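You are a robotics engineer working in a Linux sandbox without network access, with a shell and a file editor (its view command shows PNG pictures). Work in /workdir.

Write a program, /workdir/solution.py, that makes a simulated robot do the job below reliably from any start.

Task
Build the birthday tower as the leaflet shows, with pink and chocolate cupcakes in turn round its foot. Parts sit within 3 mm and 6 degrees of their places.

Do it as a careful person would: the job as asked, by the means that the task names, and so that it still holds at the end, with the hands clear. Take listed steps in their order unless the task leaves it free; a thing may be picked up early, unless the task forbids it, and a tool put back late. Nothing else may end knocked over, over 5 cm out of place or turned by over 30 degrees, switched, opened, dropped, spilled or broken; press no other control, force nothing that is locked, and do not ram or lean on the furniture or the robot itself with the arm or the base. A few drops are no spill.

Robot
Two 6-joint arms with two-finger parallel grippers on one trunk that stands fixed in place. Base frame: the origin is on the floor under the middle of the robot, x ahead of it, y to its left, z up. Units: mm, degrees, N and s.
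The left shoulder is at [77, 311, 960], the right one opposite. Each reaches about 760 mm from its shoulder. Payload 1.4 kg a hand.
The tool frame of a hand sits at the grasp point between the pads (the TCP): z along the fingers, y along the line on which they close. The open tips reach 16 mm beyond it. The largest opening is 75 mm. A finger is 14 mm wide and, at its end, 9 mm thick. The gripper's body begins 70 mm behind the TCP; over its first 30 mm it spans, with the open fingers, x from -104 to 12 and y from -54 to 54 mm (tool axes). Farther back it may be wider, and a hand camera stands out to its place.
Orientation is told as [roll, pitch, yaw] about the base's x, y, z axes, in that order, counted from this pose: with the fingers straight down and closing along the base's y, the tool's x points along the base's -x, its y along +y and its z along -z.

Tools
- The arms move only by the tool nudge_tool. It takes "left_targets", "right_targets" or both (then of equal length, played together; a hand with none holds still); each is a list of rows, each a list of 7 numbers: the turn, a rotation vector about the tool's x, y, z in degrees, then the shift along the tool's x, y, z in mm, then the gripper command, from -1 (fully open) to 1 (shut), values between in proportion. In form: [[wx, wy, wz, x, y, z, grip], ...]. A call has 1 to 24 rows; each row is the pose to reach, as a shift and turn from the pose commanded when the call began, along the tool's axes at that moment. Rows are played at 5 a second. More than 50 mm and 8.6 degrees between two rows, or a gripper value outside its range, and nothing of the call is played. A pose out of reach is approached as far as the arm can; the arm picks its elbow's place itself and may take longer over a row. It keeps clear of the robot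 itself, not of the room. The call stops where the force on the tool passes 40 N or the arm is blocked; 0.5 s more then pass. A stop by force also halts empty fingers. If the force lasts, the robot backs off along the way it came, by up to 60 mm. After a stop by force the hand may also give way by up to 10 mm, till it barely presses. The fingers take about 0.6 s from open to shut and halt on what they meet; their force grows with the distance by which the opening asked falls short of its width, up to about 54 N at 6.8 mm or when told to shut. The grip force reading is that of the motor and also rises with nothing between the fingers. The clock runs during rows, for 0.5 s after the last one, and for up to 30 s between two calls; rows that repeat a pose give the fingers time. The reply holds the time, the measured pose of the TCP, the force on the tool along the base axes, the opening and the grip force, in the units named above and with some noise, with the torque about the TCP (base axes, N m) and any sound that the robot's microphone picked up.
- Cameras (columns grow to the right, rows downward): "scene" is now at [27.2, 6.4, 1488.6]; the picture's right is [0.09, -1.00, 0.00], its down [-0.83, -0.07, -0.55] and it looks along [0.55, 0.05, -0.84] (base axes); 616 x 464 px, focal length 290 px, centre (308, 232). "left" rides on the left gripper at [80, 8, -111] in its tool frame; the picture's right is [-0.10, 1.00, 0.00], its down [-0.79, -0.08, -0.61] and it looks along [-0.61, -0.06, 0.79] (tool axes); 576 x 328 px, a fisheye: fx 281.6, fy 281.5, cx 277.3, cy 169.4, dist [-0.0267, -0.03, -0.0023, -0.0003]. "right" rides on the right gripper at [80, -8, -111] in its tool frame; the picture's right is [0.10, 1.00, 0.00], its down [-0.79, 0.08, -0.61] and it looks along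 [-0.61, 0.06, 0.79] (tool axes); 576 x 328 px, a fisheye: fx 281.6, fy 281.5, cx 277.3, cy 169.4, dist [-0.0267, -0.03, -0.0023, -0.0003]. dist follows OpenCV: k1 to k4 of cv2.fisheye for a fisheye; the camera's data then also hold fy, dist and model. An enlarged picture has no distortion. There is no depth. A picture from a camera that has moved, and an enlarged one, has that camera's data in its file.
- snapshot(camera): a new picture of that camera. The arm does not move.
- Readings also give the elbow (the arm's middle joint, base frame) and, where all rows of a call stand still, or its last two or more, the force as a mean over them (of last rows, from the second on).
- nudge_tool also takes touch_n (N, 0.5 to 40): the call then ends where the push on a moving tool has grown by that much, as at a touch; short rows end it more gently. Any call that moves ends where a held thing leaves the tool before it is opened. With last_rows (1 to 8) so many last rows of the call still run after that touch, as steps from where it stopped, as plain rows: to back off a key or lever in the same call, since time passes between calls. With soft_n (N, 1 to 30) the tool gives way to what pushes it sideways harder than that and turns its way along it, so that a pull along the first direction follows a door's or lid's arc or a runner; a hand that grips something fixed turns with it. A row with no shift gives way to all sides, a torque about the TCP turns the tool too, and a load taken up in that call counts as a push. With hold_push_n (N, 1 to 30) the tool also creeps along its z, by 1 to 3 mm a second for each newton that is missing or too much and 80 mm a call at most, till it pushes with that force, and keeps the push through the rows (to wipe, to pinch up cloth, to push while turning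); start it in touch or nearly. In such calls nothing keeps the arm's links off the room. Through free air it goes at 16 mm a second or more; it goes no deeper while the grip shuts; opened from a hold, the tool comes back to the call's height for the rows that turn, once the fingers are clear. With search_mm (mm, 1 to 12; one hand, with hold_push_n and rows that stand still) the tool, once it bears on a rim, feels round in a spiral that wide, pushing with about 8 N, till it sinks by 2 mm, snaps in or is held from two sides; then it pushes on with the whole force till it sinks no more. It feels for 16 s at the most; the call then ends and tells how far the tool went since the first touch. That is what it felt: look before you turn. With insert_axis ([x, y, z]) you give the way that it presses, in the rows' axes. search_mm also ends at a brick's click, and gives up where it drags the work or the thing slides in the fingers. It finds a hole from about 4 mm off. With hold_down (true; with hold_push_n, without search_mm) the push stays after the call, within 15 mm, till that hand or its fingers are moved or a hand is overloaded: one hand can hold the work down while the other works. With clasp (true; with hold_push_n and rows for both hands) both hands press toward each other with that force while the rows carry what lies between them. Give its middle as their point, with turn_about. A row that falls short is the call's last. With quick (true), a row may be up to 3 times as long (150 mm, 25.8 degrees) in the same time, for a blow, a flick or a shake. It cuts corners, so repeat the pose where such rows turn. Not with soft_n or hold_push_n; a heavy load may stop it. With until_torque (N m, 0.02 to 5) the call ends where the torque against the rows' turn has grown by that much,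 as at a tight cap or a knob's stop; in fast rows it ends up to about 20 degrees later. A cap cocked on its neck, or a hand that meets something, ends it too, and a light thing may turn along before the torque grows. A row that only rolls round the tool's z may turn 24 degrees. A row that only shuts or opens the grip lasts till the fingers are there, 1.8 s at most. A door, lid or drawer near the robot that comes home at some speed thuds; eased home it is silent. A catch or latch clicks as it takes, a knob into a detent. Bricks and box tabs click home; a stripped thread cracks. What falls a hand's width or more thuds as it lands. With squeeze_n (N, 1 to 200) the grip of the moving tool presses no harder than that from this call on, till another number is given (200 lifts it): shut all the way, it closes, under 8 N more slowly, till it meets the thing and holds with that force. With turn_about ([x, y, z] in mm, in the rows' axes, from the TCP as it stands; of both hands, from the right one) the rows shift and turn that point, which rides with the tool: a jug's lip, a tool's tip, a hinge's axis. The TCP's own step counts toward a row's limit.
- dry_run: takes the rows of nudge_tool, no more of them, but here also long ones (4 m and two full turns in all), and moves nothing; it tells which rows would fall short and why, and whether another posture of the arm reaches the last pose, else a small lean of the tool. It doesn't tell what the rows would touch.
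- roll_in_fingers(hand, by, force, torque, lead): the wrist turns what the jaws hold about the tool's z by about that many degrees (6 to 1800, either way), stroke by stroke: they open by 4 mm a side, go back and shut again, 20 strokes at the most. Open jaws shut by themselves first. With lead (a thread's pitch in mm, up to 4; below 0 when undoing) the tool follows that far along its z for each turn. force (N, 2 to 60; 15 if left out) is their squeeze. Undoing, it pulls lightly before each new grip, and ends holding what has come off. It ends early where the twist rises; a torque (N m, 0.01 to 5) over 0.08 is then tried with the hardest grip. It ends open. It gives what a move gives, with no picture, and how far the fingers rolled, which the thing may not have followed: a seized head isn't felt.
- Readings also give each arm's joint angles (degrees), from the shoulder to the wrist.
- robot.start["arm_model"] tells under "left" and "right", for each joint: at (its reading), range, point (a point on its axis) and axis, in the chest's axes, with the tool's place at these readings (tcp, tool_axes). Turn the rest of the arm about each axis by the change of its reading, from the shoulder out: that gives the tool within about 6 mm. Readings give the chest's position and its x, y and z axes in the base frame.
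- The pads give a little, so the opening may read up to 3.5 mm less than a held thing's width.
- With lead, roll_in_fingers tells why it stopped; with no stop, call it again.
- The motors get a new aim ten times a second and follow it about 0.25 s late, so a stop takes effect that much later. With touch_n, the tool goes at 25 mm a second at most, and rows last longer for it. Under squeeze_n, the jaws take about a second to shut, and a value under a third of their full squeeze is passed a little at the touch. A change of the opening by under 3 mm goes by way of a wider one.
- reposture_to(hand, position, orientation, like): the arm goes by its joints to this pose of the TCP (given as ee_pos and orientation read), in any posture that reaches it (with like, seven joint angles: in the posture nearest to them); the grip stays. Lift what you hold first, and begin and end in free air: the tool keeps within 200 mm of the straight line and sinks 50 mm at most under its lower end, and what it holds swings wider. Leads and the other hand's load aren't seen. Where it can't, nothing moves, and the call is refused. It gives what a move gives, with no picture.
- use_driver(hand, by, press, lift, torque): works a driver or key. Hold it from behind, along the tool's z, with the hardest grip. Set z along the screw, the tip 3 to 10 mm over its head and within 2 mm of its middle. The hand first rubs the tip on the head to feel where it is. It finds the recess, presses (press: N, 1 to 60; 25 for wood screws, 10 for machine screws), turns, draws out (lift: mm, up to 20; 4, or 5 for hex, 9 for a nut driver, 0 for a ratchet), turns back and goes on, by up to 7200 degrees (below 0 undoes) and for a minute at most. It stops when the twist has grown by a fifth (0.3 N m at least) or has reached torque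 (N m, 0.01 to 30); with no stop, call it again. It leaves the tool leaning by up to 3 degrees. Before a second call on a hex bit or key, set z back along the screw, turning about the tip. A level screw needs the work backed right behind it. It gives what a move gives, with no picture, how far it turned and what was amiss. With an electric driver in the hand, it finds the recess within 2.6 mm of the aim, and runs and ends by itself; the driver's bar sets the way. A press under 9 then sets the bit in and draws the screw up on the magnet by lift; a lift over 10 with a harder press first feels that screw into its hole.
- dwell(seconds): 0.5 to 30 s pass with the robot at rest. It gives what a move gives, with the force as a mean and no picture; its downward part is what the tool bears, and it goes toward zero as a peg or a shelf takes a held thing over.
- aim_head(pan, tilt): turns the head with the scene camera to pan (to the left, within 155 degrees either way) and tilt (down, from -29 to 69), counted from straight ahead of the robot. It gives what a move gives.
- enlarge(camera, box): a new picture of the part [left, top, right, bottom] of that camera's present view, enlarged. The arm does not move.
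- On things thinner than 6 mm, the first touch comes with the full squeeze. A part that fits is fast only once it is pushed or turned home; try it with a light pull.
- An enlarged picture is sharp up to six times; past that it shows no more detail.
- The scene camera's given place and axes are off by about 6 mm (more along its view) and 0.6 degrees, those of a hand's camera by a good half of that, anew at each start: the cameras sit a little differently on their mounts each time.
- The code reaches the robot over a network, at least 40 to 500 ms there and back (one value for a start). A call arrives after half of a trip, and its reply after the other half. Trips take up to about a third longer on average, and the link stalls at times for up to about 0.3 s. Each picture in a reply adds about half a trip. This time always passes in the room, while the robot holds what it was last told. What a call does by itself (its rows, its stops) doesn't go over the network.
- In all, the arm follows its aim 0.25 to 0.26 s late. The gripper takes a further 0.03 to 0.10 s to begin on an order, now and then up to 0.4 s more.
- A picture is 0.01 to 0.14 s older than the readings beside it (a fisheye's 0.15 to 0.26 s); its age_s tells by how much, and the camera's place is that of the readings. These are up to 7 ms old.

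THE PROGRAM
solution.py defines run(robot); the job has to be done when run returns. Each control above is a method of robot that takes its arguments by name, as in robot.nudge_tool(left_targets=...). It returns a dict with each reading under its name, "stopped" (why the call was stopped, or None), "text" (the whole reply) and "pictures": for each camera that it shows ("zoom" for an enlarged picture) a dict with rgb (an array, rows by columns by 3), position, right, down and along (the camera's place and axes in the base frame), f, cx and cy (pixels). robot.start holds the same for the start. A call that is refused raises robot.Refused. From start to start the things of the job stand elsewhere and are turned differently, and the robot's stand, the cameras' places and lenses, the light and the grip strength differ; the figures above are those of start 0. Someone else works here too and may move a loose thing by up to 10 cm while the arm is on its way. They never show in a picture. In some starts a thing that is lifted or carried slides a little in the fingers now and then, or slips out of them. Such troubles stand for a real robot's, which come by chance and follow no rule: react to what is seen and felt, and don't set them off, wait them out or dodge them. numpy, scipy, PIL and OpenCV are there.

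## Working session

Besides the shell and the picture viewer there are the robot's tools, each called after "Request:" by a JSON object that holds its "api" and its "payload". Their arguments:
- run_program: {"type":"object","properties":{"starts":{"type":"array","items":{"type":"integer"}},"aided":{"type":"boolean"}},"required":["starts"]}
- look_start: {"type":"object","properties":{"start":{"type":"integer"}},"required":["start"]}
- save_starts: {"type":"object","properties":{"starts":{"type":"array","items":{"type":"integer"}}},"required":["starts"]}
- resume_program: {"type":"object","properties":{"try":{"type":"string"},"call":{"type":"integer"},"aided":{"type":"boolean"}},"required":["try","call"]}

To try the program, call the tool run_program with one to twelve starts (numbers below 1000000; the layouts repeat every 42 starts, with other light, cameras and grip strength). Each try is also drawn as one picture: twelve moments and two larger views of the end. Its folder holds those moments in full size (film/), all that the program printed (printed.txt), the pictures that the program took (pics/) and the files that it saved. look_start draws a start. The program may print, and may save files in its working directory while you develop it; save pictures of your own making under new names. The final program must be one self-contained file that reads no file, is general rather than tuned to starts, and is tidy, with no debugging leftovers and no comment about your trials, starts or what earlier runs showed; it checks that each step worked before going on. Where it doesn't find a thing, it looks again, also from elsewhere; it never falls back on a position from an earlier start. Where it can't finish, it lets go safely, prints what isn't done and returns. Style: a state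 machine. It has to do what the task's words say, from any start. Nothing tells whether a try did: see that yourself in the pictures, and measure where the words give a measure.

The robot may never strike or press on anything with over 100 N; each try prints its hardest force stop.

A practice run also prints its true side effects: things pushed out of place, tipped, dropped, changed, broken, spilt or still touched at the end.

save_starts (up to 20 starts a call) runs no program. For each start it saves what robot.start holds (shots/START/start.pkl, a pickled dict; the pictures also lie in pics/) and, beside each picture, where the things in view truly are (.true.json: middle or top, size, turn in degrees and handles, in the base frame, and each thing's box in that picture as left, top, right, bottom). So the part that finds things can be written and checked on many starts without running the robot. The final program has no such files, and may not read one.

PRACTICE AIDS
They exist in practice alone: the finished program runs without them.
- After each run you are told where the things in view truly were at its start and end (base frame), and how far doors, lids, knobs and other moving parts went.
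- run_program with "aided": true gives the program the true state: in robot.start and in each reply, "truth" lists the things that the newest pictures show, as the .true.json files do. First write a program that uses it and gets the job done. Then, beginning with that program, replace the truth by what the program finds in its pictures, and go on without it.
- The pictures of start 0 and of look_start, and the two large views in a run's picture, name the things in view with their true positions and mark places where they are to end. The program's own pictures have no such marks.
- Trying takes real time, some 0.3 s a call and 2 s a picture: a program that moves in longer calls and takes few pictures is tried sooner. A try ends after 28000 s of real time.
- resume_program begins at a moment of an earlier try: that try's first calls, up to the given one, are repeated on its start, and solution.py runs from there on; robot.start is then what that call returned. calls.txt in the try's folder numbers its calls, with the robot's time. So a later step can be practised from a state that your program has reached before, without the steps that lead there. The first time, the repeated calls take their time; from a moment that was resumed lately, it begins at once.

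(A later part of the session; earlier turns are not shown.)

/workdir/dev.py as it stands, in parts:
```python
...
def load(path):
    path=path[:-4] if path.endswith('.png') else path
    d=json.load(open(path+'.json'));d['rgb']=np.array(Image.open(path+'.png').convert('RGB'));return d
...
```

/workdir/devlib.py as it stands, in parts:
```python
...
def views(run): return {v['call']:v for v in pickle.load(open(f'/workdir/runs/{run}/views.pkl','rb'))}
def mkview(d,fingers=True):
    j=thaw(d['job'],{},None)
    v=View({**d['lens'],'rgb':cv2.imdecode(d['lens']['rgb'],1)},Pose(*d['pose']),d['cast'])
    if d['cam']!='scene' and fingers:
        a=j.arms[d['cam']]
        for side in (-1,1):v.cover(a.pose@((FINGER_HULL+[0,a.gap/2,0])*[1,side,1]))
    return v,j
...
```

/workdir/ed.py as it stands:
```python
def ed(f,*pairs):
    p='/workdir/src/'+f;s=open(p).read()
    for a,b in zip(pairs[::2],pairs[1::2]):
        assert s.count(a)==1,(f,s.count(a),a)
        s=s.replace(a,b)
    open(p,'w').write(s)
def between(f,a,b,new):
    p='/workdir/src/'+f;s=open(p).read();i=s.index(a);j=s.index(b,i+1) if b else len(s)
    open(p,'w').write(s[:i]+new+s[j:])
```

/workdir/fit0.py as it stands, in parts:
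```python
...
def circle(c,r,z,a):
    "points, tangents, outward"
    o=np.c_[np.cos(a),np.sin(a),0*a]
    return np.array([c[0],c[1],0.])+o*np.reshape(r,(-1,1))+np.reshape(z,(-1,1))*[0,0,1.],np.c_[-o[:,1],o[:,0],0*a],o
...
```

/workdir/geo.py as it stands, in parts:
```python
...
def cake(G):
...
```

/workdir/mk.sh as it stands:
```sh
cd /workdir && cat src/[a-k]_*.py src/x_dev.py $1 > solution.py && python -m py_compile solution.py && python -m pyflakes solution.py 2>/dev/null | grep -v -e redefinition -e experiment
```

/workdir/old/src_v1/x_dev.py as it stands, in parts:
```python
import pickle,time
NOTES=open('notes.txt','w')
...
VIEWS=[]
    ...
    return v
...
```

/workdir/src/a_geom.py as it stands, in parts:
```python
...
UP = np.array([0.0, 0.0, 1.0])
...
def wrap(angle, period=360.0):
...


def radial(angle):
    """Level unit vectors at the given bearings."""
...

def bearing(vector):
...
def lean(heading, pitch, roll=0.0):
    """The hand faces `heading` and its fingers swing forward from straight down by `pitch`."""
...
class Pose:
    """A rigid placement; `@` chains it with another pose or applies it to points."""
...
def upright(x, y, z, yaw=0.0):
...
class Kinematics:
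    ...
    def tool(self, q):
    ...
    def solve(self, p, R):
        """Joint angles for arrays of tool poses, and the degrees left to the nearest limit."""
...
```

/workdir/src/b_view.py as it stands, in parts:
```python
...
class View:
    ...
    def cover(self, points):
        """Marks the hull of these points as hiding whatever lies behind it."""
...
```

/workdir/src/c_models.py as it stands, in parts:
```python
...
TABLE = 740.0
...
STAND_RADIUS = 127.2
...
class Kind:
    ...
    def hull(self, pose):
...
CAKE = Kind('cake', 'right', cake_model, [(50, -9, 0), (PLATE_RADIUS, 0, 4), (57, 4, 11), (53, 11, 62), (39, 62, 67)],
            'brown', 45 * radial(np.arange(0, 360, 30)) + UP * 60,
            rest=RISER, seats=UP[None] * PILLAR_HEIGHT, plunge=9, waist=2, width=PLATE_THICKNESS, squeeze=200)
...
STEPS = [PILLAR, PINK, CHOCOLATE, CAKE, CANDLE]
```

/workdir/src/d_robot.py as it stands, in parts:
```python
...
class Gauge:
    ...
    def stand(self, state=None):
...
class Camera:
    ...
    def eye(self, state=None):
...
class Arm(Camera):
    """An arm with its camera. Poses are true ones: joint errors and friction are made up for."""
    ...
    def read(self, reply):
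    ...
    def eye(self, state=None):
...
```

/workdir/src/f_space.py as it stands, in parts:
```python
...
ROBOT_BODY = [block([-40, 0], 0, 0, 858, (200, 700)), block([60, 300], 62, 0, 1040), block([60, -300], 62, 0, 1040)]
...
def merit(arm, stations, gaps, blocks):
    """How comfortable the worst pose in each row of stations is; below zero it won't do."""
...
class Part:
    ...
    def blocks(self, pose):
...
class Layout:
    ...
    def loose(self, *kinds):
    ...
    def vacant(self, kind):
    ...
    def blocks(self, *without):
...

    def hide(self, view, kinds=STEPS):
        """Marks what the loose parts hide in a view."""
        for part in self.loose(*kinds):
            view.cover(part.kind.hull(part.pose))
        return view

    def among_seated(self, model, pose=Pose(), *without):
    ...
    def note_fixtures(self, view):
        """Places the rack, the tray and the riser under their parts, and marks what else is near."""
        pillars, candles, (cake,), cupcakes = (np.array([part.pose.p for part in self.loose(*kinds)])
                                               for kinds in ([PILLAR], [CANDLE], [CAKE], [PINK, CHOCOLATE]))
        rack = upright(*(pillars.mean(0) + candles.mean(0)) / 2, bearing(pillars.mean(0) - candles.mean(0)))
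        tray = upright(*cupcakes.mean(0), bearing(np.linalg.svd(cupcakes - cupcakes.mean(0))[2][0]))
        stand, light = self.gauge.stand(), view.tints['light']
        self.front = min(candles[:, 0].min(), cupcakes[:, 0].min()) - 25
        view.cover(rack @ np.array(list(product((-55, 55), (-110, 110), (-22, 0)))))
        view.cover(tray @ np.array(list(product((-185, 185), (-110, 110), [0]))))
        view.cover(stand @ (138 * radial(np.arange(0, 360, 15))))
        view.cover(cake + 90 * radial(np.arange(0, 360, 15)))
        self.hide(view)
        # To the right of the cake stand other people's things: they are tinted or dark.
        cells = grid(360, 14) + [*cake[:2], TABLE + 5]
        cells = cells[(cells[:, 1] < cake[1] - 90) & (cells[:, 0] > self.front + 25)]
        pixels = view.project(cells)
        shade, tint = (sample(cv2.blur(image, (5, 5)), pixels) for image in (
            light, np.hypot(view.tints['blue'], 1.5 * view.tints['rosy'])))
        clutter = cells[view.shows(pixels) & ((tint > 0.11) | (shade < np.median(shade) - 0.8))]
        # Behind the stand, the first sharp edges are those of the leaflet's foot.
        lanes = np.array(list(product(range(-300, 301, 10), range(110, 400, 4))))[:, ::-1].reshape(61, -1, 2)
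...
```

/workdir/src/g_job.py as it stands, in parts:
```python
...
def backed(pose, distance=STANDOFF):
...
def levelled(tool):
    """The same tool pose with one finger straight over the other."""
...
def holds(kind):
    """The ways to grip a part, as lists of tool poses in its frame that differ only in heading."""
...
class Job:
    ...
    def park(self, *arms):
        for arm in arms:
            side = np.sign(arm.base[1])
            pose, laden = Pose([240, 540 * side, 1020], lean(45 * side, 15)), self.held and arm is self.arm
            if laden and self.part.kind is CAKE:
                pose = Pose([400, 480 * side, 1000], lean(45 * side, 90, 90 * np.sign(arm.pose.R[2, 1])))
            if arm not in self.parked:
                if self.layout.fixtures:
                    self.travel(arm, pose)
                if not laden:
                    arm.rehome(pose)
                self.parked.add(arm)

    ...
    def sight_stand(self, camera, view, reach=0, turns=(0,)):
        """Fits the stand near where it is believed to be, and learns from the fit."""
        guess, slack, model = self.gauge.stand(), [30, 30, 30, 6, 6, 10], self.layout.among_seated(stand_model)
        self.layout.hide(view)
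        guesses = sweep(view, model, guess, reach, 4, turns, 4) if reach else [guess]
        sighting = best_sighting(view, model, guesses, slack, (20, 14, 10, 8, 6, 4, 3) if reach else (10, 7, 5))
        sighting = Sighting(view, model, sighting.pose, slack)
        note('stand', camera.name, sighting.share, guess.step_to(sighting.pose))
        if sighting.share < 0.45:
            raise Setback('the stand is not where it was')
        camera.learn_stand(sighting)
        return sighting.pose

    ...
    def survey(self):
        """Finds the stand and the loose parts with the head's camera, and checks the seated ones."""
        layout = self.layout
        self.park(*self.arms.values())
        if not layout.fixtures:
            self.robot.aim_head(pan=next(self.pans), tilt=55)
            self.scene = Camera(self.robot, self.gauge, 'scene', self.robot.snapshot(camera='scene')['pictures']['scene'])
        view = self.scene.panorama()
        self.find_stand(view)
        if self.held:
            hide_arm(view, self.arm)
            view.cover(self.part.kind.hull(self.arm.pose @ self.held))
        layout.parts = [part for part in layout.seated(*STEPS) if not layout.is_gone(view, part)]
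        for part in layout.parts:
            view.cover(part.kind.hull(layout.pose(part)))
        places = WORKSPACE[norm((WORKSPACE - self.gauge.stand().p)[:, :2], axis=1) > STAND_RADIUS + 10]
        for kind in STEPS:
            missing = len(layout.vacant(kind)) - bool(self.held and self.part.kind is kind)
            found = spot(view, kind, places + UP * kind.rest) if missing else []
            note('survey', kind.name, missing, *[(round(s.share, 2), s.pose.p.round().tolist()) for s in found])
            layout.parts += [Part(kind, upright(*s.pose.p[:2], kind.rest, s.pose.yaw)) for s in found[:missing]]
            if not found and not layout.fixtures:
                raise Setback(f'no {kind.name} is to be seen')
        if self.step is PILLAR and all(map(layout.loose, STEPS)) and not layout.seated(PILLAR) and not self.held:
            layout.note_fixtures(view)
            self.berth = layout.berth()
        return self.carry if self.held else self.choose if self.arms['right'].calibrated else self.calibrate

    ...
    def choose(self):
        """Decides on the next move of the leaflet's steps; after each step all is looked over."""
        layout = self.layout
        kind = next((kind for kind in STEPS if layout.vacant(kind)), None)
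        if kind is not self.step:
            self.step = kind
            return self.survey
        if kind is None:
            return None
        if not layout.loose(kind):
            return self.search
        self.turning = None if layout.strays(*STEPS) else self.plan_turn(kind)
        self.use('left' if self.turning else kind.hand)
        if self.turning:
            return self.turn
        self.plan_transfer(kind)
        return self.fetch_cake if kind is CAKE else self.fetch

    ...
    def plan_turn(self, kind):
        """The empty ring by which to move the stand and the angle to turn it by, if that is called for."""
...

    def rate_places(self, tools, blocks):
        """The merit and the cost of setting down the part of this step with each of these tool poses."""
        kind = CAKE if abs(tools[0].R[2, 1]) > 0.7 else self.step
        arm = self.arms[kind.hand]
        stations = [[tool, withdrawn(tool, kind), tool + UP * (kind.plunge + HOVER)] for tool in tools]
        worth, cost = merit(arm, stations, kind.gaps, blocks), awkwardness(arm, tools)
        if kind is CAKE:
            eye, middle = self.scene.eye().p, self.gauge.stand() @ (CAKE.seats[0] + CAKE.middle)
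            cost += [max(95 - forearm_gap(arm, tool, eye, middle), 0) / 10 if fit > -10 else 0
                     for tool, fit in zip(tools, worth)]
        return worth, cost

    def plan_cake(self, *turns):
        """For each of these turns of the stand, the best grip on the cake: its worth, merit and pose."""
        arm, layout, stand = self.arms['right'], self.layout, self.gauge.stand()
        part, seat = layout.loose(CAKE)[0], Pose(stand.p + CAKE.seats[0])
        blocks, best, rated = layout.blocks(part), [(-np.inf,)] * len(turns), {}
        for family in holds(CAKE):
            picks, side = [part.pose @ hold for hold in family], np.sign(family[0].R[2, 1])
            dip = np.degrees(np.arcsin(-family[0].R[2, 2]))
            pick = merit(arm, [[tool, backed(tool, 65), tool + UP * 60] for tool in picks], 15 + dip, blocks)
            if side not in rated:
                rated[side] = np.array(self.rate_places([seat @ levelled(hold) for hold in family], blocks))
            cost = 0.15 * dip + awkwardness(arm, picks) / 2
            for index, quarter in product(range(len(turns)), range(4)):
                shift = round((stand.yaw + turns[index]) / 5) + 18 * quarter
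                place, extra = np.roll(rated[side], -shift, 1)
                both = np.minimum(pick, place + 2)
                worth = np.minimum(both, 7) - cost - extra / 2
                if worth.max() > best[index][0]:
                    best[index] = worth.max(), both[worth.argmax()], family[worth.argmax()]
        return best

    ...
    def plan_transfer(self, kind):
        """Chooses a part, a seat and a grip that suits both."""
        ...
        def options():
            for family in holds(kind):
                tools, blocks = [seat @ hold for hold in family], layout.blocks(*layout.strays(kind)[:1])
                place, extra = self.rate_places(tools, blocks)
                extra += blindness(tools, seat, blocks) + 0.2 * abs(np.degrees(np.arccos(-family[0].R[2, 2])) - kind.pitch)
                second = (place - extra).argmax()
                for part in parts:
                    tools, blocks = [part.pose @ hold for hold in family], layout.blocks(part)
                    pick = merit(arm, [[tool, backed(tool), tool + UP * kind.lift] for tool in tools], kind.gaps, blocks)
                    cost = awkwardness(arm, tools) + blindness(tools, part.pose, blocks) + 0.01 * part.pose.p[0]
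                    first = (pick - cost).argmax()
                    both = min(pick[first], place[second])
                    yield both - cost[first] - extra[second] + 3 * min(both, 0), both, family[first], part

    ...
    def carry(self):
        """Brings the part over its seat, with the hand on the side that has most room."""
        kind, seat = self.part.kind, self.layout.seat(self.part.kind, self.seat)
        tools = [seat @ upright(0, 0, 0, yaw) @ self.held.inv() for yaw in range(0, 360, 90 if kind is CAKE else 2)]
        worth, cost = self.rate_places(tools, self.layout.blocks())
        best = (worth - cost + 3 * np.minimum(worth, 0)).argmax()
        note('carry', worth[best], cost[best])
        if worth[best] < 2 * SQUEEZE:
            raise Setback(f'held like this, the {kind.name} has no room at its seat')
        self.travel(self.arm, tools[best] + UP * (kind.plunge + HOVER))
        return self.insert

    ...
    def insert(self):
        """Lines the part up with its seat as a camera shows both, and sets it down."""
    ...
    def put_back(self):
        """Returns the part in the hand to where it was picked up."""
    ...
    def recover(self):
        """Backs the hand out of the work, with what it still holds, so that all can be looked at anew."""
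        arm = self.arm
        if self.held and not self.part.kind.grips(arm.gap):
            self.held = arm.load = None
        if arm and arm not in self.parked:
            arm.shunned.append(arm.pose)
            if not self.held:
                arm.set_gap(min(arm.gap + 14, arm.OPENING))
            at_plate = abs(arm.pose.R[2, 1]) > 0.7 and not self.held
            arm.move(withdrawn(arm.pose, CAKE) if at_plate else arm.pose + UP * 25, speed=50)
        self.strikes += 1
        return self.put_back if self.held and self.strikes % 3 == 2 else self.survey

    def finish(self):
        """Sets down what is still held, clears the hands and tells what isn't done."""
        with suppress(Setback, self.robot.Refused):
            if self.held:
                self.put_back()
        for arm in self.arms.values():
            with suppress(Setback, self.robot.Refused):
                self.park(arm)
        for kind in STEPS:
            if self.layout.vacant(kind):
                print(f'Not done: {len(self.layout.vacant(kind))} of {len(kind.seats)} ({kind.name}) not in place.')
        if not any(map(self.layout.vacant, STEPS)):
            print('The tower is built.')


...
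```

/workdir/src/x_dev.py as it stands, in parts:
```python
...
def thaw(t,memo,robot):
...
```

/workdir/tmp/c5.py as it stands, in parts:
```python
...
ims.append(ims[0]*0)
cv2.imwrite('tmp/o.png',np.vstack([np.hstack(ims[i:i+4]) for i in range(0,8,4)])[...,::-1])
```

```bash
cd /workdir && export OMP_NUM_THREADS=1 && python - <<'E'
from ed import *
ed('g_job.py','''            if laden and self.part.kind is CAKE:
                pose = Pose([400, 480 * side, 1000], lean(45 * side, 90, 90 * np.sign(arm.pose.R[2, 1])))
''','',
'''        self.strikes += 1
        return self.put_back if self.held and self.strikes % 3 == 2 else self.survey
''','''        self.strikes += 1
        if self.held and self.strikes % 2 == 0:
            return self.put_back
        return self.carry if self.held and self.part.kind is CAKE else self.survey
''','''        with suppress(Setback, self.robot.Refused):
            if self.held:
                self.put_back()
        for arm in self.arms.values():
            with suppress(Setback, self.robot.Refused):
                self.park(arm)
''','''        for arm in 2 * list(self.arms.values()):
            with suppress(Setback, self.robot.Refused):
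                if self.held:
                    self.put_back()
                self.park(arm)
''','''    def rate_places(self, tools, blocks):
        """The merit and the cost of setting down the part of this step with each of these tool poses."""
        kind = CAKE if abs(tools[0].R[2, 1]) > 0.7 else self.step
''','''    def rate_places(self, kind, tools, blocks):
        """The merit and the cost of setting down a part with each of these tool poses."""
''','self.rate_places([seat @','self.rate_places(CAKE, [seat @','place, extra = self.rate_places(tools','place, extra = self.rate_places(kind, tools',
'worth, cost = self.rate_places(tools','worth, cost = self.rate_places(kind, tools',
'''        for part in layout.parts:
            view.cover(part.kind.hull(layout.pose(part)))
''','''        layout.hide(view, layout.parts)
''','''            self.layout.hide(view)
            if any''','''            self.layout.hide(view, self.layout.parts)
            if any''','''        self.layout.hide(view)
        guesses''','''        self.layout.hide(view, self.layout.loose(*STEPS))
        guesses''')
ed('f_space.py','''    def hide(self, view, kinds=STEPS):
        """Marks what the loose parts hide in a view."""
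        for part in self.loose(*kinds):
            view.cover(part.kind.hull(part.pose))
        return view
''','''    def hide(self, view, parts):
        """Marks what these parts hide in a view."""
        for part in parts:
            view.cover(part.kind.hull(self.pose(part)))
''','        self.hide(view)\n','        self.hide(view, self.parts)\n')
E
sh mk.sh
cat > tmp/p1.py <<'E'
import sys;sys.path.insert(0,'/workdir')
from devlib import *
import devlib
N=[]
devlib.note=lambda *a:N.append(a)
def upgrade(j,run):
    for a in j.arms.values():a.shunned=[];a.friction=Arm.FRICTION;a.kinematics.limits[2,1]=170
    if run not in FX:
        V=views(run);c=sorted(k for k in V if V[k]['tag']=='pano')[1];v,j0=mkview(V[c]);j0.layout.note_fixtures(v);FX[run]=j0.layout.fixtures
    j.layout.fixtures=FX[run]
FX={}
for s in map(int,sys.argv[1:]):
    run=f'031_start{s}';S=pickle.load(open(f'runs/{run}/states.pkl','rb'));out=[];T=time.time()
    for c,lst in S.items():
        for n,t in lst:
            if n!='choose':continue
            j=thaw(t,{},None);upgrade(j,run);L=j.layout
            kind=next((k for k in STEPS if L.vacant(k)),None)
            if not kind:continue
            tn=j.plan_turn(kind)
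            if tn:out.append('T%.0f'%tn[1]);continue
            j.arm=j.arms[kind.hand]
            try:j.plan_transfer(kind)
            except Setback as e:out.append('!!')
            a=N[-1];tool=j.part.pose@j.hold
            out.append('%s:%.1f/%.0f/e%.0f'%(kind.name[:3],a[4],a[5],j.arm.solve(tool.p,tool.R)[0][2]))
    print(s,len(FX[run]['leaflet']),len(FX[run]['clutter']),'%.0fs'%(time.time()-T),*out,flush=True)
E
python tmp/p1.py 0 1 3 4 5 6 > tmp/a.txt & python tmp/p1.py 7 8 9 10 11 12 > tmp/b.txt; wait; cat tmp/a.txt tmp/b.txt
```

```text
0 15 48 5s T0 pil:8.0/30/e112 pil:8.0/30/e114 pil:8.0/30/e114 pil:8.0/30/e115 pin:6.5/20/e113 pin:6.5/20/e88 T54 T89 pin:6.5/35/e81 T34 pin:6.5/40/e50 T-43 cho:6.4/25/e119
1 16 40 7s T0 pil:8.0/30/e126 pil:8.0/30/e136 pil:8.0/30/e137 pil:8.0/30/e142 pin:6.5/20/e149 pin:6.5/20/e150 T110 pin:6.5/35/e145 pin:6.5/20/e111 T64 T33 pin:6.5/20/e85 T-41 cho:6.4/25/e152 T-91 cho:6.4/25/e137 T-94 cho:6.4/25/e115 cho:6.4/25/e91 cak:-0.7/85/e109
3 16 41 7s T0 pil:8.0/30/e123 pil:8.0/30/e125 pil:8.0/30/e126 pil:8.0/30/e123 pin:6.5/20/e130 pin:6.5/35/e113 T-56 T-93 pin:6.5/35/e98 T-33 pin:6.5/35/e66 T41 cho:6.4/25/e120 T91 cho:6.4/25/e108 T93 cho:6.4/25/e70 cho:6.6/40/e65
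4 16 49 11s T0 pil:7.9/40/e133 pil:7.9/30/e115 pil:8.0/30/e114 pil:8.0/30/e115 pin:6.5/35/e139 pin:6.5/20/e108 T-59 T-94 pin:6.5/35/e99 T-34 pin:6.5/35/e61 T41 cho:6.4/25/e134 T92 cho:6.4/25/e108 T93 cho:6.4/25/e91 cho:6.4/25/e57 cak:8.0/65/e111 can:8.0/35/e143 can:8.0/35/e142 can:8.0/30/e134 can:8.0/30/e130
5 16 29 7s T0 T0 pil:7.9/30/e129 pil:8.0/30/e127 pil:7.9/30/e125 pil:8.0/30/e121 pin:6.5/20/e146 pin:6.5/20/e146 pin:6.5/20/e146
6 16 39 9s T0 pil:8.0/30/e118 pil:8.0/30/e122 pil:8.0/30/e122 pil:8.0/30/e128 pin:6.5/35/e147 pin:6.5/20/e109 T-58 T-94 pin:6.5/35/e105 T-33 pin:6.5/35/e78 T41 cho:6.4/25/e135 T91 cho:6.4/25/e116 T94 cho:6.4/25/e91 T34 cak:4.8/60/e122 can:8.0/30/e145 can:7.9/30/e146 can:8.0/30/e144 can:7.9/30/e142
7 16 54 9s T0 pil:8.0/30/e102 pil:8.0/30/e103 pil:8.0/35/e115 pil:8.0/45/e129 pin:6.5/20/e117 pin:6.5/20/e87 T-48 T-90 pin:6.5/35/e89 T-34 pin:6.6/40/e65 T42 cho:6.4/25/e117 T91 cho:6.4/25/e101 T94 cho:6.4/25/e65 cho:7.1/50/e64 cak:7.9/65/e117 can:8.0/35/e135 can:8.0/35/e130 can:8.0/35/e132 can:8.0/30/e130 can:8.0/30/e130
8 15 54 10s T0 pil:8.0/40/e121 pil:8.0/30/e101 pil:8.0/30/e101 pil:8.0/30/e106 pin:6.5/35/e131 pin:6.5/35/e105 pin:6.5/35/e85 T-58 T-94 pin:6.5/35/e85 T-34 pin:6.8/45/e65 T41 cho:6.4/25/e118 T91 cho:6.4/25/e97 T94 cho:6.4/25/e59 cho:6.8/45/e63 cak:7.6/65/e106 can:8.0/35/e132 can:8.0/35/e132 can:8.0/30/e125 can:8.0/30/e121
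9 16 54 9s T0 pil:8.0/40/e118 pil:8.0/35/e105 pil:8.0/30/e94 pil:8.0/30/e94 pin:6.5/35/e130 pin:6.5/35/e105 T-55 T-90 pin:6.5/35/e77 T-33 pin:6.5/45/e57 T41 cho:6.4/25/e119 T91 cho:6.4/25/e92 T94 cho:6.4/25/e57 cho:6.8/45/e60 cak:6.4/70/e79
10 19 38 8s T0 pil:7.7/45/e150 pil:8.0/30/e87 pil:8.0/30/e123 pil:8.0/30/e117 pin:6.5/35/e140 T107 pin:6.5/35/e125 pin:6.5/35/e99 T60 T32 pin:6.5/35/e71 T-41 cho:6.4/25/e137 T-91 cho:6.4/25/e109 T-94 cho:6.4/25/e89 cho:6.4/30/e65 cak:-0.0/80/e112 can:8.0/40/e154
11 16 31 10s pil:8.0/35/e117 pil:8.0/30/e111 pil:8.0/30/e112 pil:8.0/30/e115 pin:6.5/35/e138 T108 pin:6.5/20/e97 pin:6.5/20/e70 T60 T33 pin:6.5/35/e61 T-41 cho:6.4/25/e122 T-91 cho:6.4/25/e106 T-94 cho:6.4/25/e77 T-18 cak:4.9/65/e117 can:8.0/40/e146 can:8.0/35/e141 can:8.0/35/e139 can:8.0/30/e130
12 18 45 6s T0 pil:8.0/35/e128 pil:8.0/30/e119 pil:8.0/30/e115 pil:8.0/30/e109 pin:6.5/20/e129 pin:6.5/35/e120 T-51 T-94 pin:6.5/35/e99 T-34 pin:6.5/35/e68
```

```bash
cd /workdir && export OMP_NUM_THREADS=1 && cat > tmp/p2.py <<'E'
import sys;sys.path.insert(0,'/workdir')
src=open('/workdir/tmp/p1.py').read();exec(src[:src.index('for s in map')])
for s in map(int,sys.argv[1:]):
    run=f'031_start{s}';S=pickle.load(open(f'runs/{run}/states.pkl','rb'))
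    t=[t for c,l in S.items() for n,t in l if n=='fetch_cake'][0]
    j=thaw(t,{},None);upgrade(j,run);L=j.layout;arm=j.arms['right'];part=L.loose(CAKE)[0];B=L.blocks(part);st=j.gauge.stand()
    print('==',s,part.pose.p,st.p,'rel yaw',wrap(st.yaw-part.pose.yaw,90).round())
    for fam in holds(CAKE):
        picks=[part.pose@h for h in fam];dip=np.degrees(np.arcsin(-fam[0].R[2,2]))
        m=merit(arm,[[t,backed(t,65),t+UP*60] for t in picks],15+dip,B)
        m0=merit(arm,[[t,backed(t,65),t+UP*60] for t in picks],15+dip,B[:1])
        H=np.array([bearing(t.R[:,2]) for t in picks]);o=np.argsort(H);sel=o[abs(H[o])<=92]
        f=lambda m:''.join('.' if x<0 else str(int(x)) for x in m[sel])
        print(int(np.sign(fam[0].R[2,1])),'%2.0f'%dip,f(m),f(m0))
        if dip<6:
            tools=[Pose(st.p+CAKE.seats[0])@levelled(h) for h in fam];w,c=j.rate_places(CAKE,tools,B)
            H=np.array([bearing(t.R[:,2]) for t in tools]);o=np.argsort(H);sel=o[abs(H[o])<=92]
            print('place',f(w+2),f(np.minimum(c,9)))
E
python tmp/p2.py 1 6 9 10 11
```

```text
== 1 [ 535.74 -320.8   785.  ] [451.09 -19.63 762.  ] rel yaw 28.0
1 30 ..................................... ...........28888888888888888888......
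1 25 ..................................... ...........48656888888888888888......
1 20 ..................................... ..........1.......4888888888888......
1 15 ..................................... ....................48888888886......
1 10 ..................................... ......................688888863......
1  5 ..................................... .......................0788841.......
place .............................0.056654 6666643211111110000000000000000000011
-1 30 ..................................... ......88888888888888888870...........
-1 25 ..................0.................. ......88888888888888865683...........
-1 20 ..................1.................. ......8888888888883......1...........
-1 15 ..................................... ......88888888883....................
-1 10 ..................................... ......578888884......................
-1  5 ..................................... ......0268886........................
place ............0488754332............... 6666655555551111100000000000000000000
== 6 [ 566.84 -286.71  785.  ] [434.54 -13.56 762.  ] rel yaw -12.0
1 30 .................................... ...........3888888888888888882......
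1 25 .................................... ...........5888888888888888887......
1 20 .................................... ..........3620.137888888888888......
1 15 .................................... .........1.........58888888888......
1 10 .................................... ........0............588888886......
1  5 .................................... ......................06888862......
place ..............................1.65433 6666643211111110000000000000000000011
-1 30 .......888883.232267681............. .......8888888888888888860..........
-1 25 .......8881...01..3551.............. .......8888888888888888883..........
-1 20 .......800.........1................ .......888888888888520.0360.........
-1 15 .......2............................ .......88888888872........3.........
-1 10 .................................... ......1888888882....................
-1  5 .................................... ......14888884......................
place .............265433332............... 6666665555551111100000000000000000000
== 9 [ 655.66 -363.24  785.  ] [542.8  -13.03 762.  ] rel yaw -35.0
1 30 ................148882............... ..........178888888888888............
1 25 .................08884............... ..........488888888888888............
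1 20 ..................2..6............... .........27888888888888885...........
1 15 ..................................... ........168887888888888888...........
1 10 ..................................... .......18730...02588888888...........
1  5 ..................................... ......570.........04888885...........
place ...........2...........1362..46697... 6666655553111100000000000000000001245
-1 30 ..........48888888888882............. ..........488888888888884............
-1 25 ..........888888888882............... ..........8888888888888861...........
-1 20 ..........888654..2.................. ..........8888888888888884...........
-1 15 .........1056........................ .........188888888888788884..........
-1 10 ............4........................ .........28888888730....1585.........
-1  5 ..................................... ..........8888862..........380.......
place ...............75443334542........... 6666555555555421000000000000000000001
== 10 [ 549.16 -135.02  785.  ] [444.18  76.94 762.  ] rel yaw -24.0
1 30 .................................... ..............178888888888888888....
1 25 .................................... ..............3888888888888888886...
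1 20 .................................... .............16643358888888888888...
1 15 .................................... .............5.......058888888888...
1 10 .................................... ............0...........588888887...
1  5 .................................... .........................06888874...
place .............1.............1...666975 6666666655431111000000000000000000001
-1 30 .................................... ...........888888888888888883.......
-1 25 .................................... ..........2888888888888888885.......
-1 20 .................................... ..........88888888888885323583......
-1 15 .................................... ..........888888888861.......21.....
-1 10 .................................... ..........7888888861...........1....
-1  5 .................................... ..........37888882..................
place .................76543334520......... 6666666555555553210000000000000000000
== 11 [ 633.06 -247.41  785.  ] [503.77   2.81 762.  ] rel yaw -18.0
1 30 .................................... ............4888888888888888........
1 25 ...........1........................ ...........16888888888888888........
1 20 .................................... ...........488888888888888883.......
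1 15 .................................... ..........3863112478888888888.......
1 10 .................................... .........35........1588888888.......
1  5 .................................... ........5............16888888.......
place ..........................1....668853 6666665532111100000000000000000000112
-1 30 ..........50..........78............ ..........58888888888888861.........
-1 25 ......................61............ ..........88888888888888883.........
-1 20 .................................... ..........888888888888888871........
-1 15 .................................... .........2888888888853112486........
-1 10 .................................... .........5888888873........170......
-1  5 .................................... .........48888883............23.....
place ..............89765433331............ 6666655555554311000000000000000000001
```

```bash
cd /workdir && export OMP_NUM_THREADS=1 && cat > tmp/p3.py <<'E'
import sys;sys.path.insert(0,'/workdir')
src=open('/workdir/tmp/p1.py').read();exec(src[:src.index('for s in map')])
ims=[]
for s in map(int,sys.argv[1:]):
    run=f'031_start{s}';S=pickle.load(open(f'runs/{run}/states.pkl','rb'))
    t=[t for c,l in S.items() for n,t in l if n=='fetch_cake'][0]
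    j=thaw(t,{},None);upgrade(j,run);L=j.layout;arm=j.arms['right'];part=L.loose(CAKE)[0];B=L.blocks(part);st=j.gauge.stand()
    im=np.full((800,900,3),255,'u1');P=lambda p:(int(300-p[1]),int(900-p[0]))
    for x,y,c,sn,l,w,r,b,tp in B[1:]+ROBOT_BODY:
        pts=np.array([[x+c*a*l-sn*d*w+r*np.cos(t),y+sn*a*l+c*d*w+r*np.sin(t)] for a in(-1,1) for d in(-1,1) for t in np.arange(0,6.3,.3)])
        cv2.polylines(im,[cv2.convexHull(np.array([P(p) for p in pts]))],True,(255,0,0) if tp>850 else (0,150,0) if tp>790 else (0,0,255))
    cv2.circle(im,P(part.pose.p),75,(0,0,0));ims.append(cv2.resize(im,None,fx=.7,fy=.7,interpolation=cv2.INTER_AREA))
ims.append(ims[0]*0)
cv2.imwrite('tmp/o.png',np.vstack([np.hstack(ims[i:i+3]) for i in range(0,6,3)])[...,::-1])
E
python tmp/p3.py 1 6 9 10 11
```

```text
(no output)
```

View /workdir/tmp/o.png

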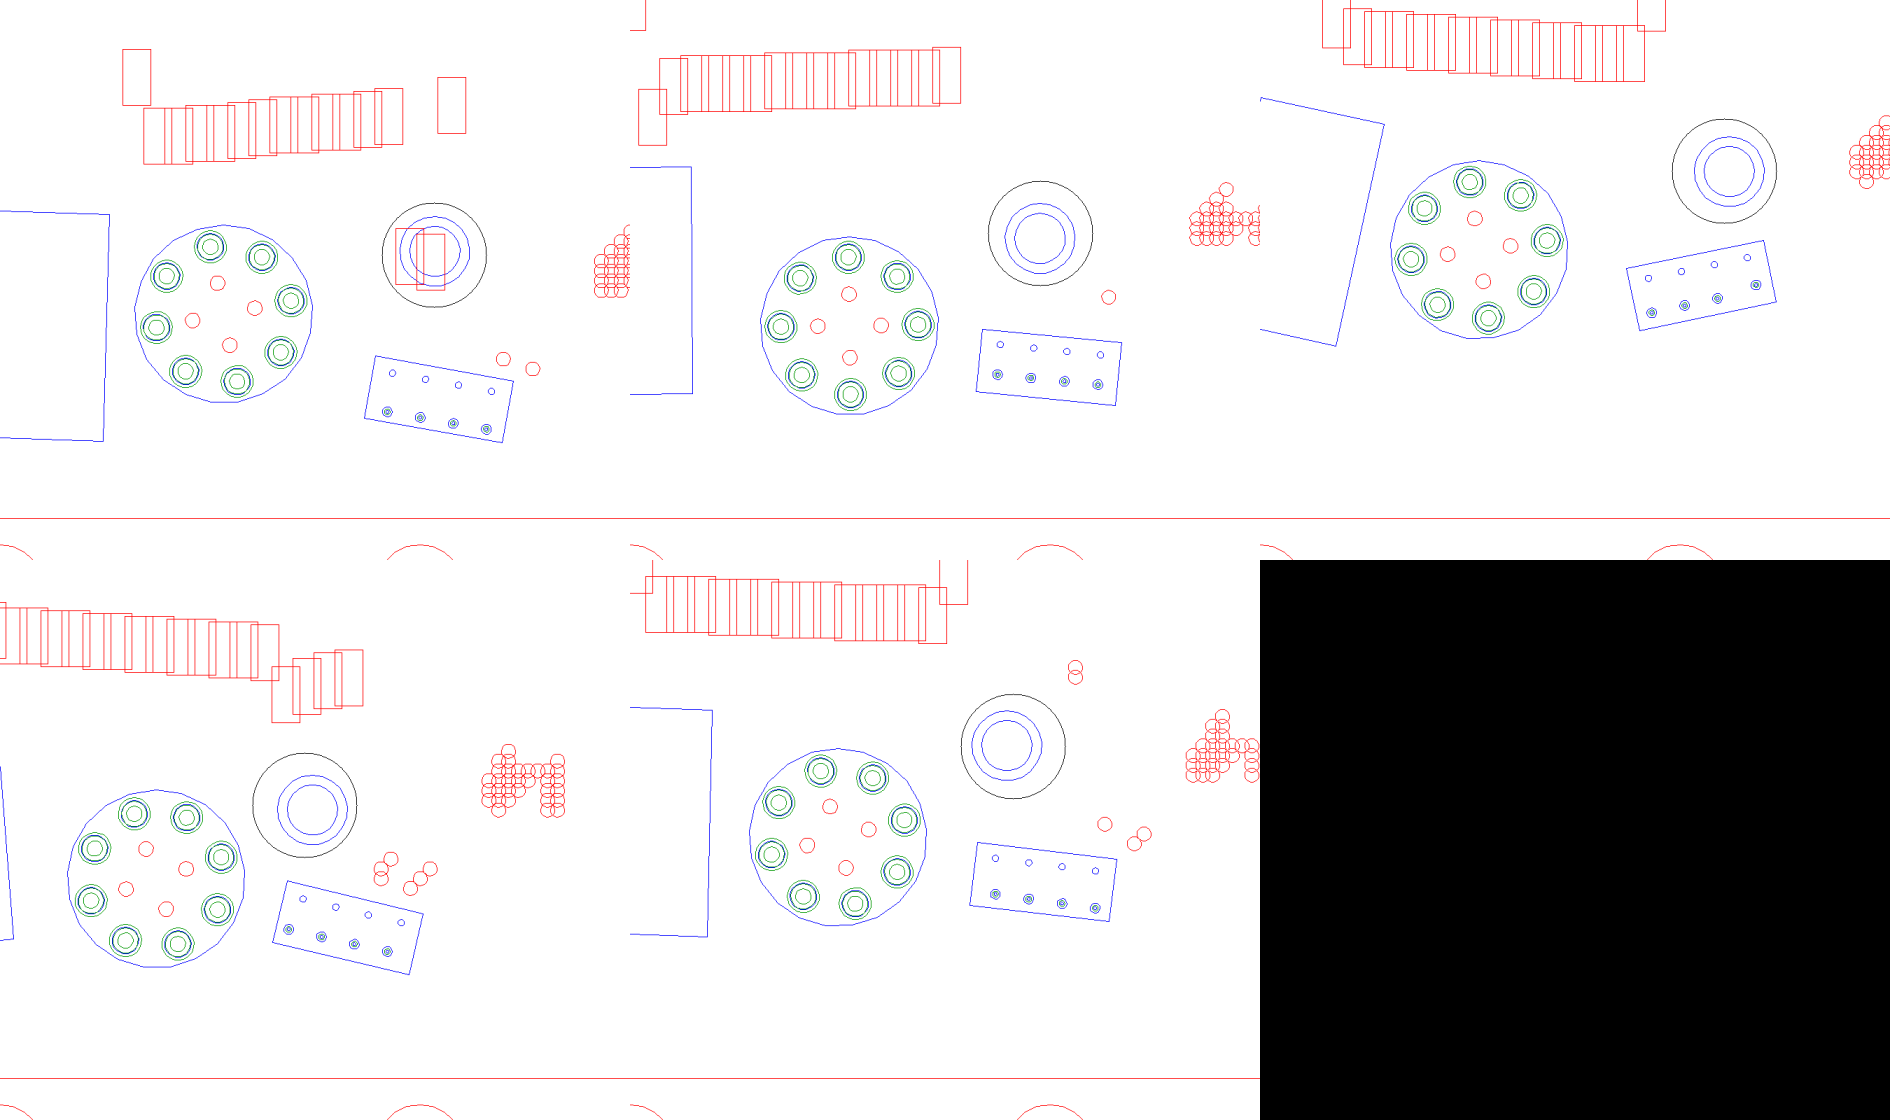

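```bash
cd /workdir && export OMP_NUM_THREADS=1 && python - <<'E'
from ed import *
ed('f_space.py','''        view.cover(rack @ np.array(list(product((-55, 55), (-110, 110), (-22, 0)))))
        view.cover(tray @ np.array(list(product((-185, 185), (-110, 110), [0]))))
        view.cover(stand @ (138 * radial(np.arange(0, 360, 15))))
        view.cover(cake + 90 * radial(np.arange(0, 360, 15)))
        self.hide(view, self.parts)
''','''        view.cover(rack @ np.array(list(product((-48, 48), (-103, 103), (-22, 0)))))
        view.cover(tray @ np.array(list(product((-180, 180), (-105, 105), [0]))))
        view.cover(stand @ (STAND_RADIUS * radial(np.arange(0, 360, 15))))
        view.cover(CAKE.hull(upright(*cake[:2], TABLE)))
        self.hide(view, self.parts)
        view.covered = cv2.dilate(view.covered, np.ones((27, 27)))
''')
E
python - <<'E'
s=open('/workdir/tmp/p1.py').read()
s=s.replace("v,j0=mkview(V[c]);j0.layout","v,j0=mkview(V[c]);j0=thaw([t for c,l in pickle.load(open(f'runs/{run}/states.pkl','rb')).items() for n,t in l if n=='choose'][0],{},None);v.pose=j0.scene.eye();j0.layout")
open('/workdir/tmp/p1.py','w').write(s)
E
python tmp/p3.py 1 6 9 10 11 & python tmp/p2.py 1 4 6 7 8 9 10 11 | cut -c1-45; wait
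```

```text
== 1 [ 535.74 -320.8   785.  ] [451.09 -19.63
1 30 ...........28888888888885............ ..
1 25 ...........48656888888882............ ..
1 20 ..........1.......4888880............ ..
1 15 ....................4888............. ..
1 10 ......................68............. ..
1  5 .......................0............. ..
place .............................03678654 6
-1 30 ......88888885034388888870........... .
-1 25 ......886.183..02178865683........... .
-1 20 ......87........213......1........... .
-1 15 ..................................... .
-1 10 ..................................... .
-1  5 ..................................... .
place ............0488754332............... 6
== 4 [ 592.13 -237.49  785.  ] [473.1    4.71
1 30 ..............68888888883............ ..
1 25 ..............21388888882............ ..
1 20 ..................2383581............ ..
1 15 .......................40............ ..
1 10 ..................................... ..
1  5 ..................................... ..
place ...............................285433 6
-1 30 ..........2.......................... .
-1 25 ..................................... .
-1 20 ..................................... .
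-1 15 ..................................... .
-1 10 ..................................... .
-1  5 ..................................... .
place .............47654333341............. 6
== 6 [ 566.84 -286.71  785.  ] [434.54 -13.56
1 30 ...........3688888888886............ ...
1 25 ...........4258888888888............ ...
1 20 .................1388888............ ...
1 15 ....................3488............ ...
1 10 .....................088............ ...
1  5 ......................05............ ...
place ..............................1.65433 6
-1 30 .......888883.2322676881.0.......... ..
-1 25 .......8881...01..35512............. ..
-1 20 .......800.........1................ ..
-1 15 .......2............................ ..
-1 10 .................................... ..
-1  5 .................................... ..
place .............265433332............... 6
== 7 [ 614.39 -342.12  785.  ] [497.41 -11.18
1 30 ............1..88888888............. ...
1 25 ...............20588888............. ...
1 20 ....................6132............ ...
1 15 .......................2............ ...
1 10 .......................0............ ...
1  5 .......................0............ ...
place ...........0...............2566886433 6
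-1 30 .......388888888888885.............. ..
-1 25 .......88888888888880............... ..
-1 20 .......888881.50.421................ ..
-1 15 .......18..2........................ ..
-1 10 .................................... ..
-1  5 .................................... ..
place .............67654333341............. 6
== 8 [ 645.71 -352.    785.  ] [522.19 -54.28
1 30 .............88888888886............. ..
1 25 ...............7888888860............ ..
1 20 ................888588660............ ..
1 15 ................02.....0............. ..
1 10 ..................................... ..
1  5 ..................................... ..
place ..........1..............03....87543. 6
-1 30 .........3888888888888861............ .
-1 25 .........8884584.5888602............. .
-1 20 .........6....8...2.1................ .
-1 15 ..................................... .
-1 10 ..................................... .
-1  5 ..................................... .
place ............78764433341.............. 6
== 9 [ 655.66 -363.24  785.  ] [542.8  -13.03
1 30 ................148885............... ..
1 25 .................088850.............. ..
1 20 ..................2..5............... ..
1 15 ..................................... ..
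1 10 ..................................... ..
1  5 ..................................... ..
place ...........2...........1362..46697... 6
-1 30 ..........48888888888882............. .
-1 25 ..........888888888882............... .
-1 20 ..........888654..2.................. .
-1 15 .........1056........................ .
-1 10 ............4........................ .
-1  5 ..................................... .
place ...............75443334542........... 6
== 10 [ 549.16 -135.02  785.  ] [444.18  76.9
1 30 ..............178888888888885....... ...
1 25 ..............0288888888888......... ...
1 20 ...................2.188888......... ...
1 15 ......................11788......... ...
1 10 ........................4886........ ...
1  5 .........................044........ ...
place .............1.............1...666975 6
-1 30 .................................... ..
-1 25 .................................... ..
-1 20 .................................... ..
-1 15 .................................... ..
-1 10 .................................... ..
-1  5 .................................... ..
place .................76543334520......... 6
== 11 [ 633.06 -247.41  785.  ] [503.77   2.8
1 30 ............48888888888888.......... ...
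1 25 ...........168888888888884.......... ...
1 20 ..............2.3425888881.......... ...
1 15 .....................68883.......... ...
1 10 ......................5882.......... ...
1  5 .......................0010......... ...
place ..........................1....668853 6
-1 30 ..........50..........7883.......... ..
-1 25 ......................6120.......... ..
-1 20 .................................... ..
-1 15 .................................... ..
-1 10 .................................... ..
-1  5 .................................... ..
place ..............89765433331............ 6
```

View /workdir/tmp/o.png

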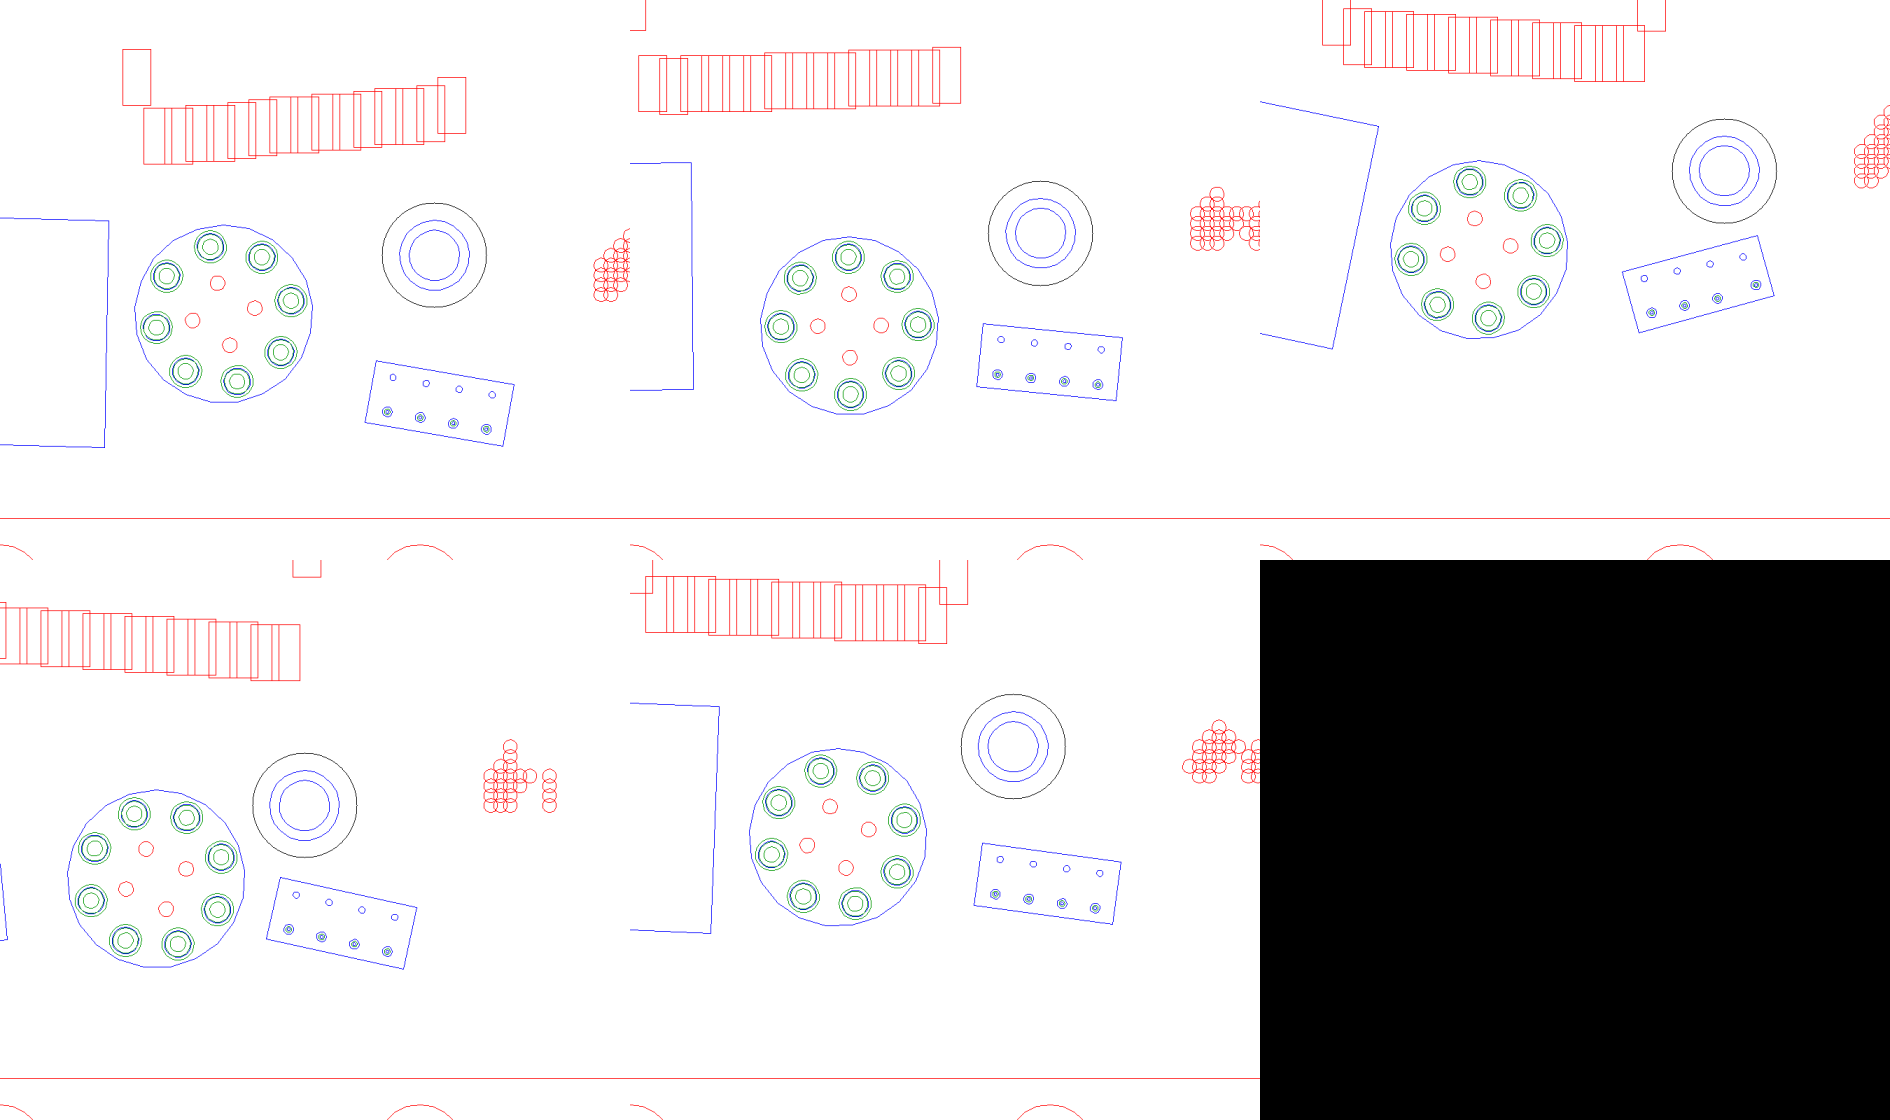

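```bash
cd /workdir && sh mk.sh
```

```text
(no output)
```

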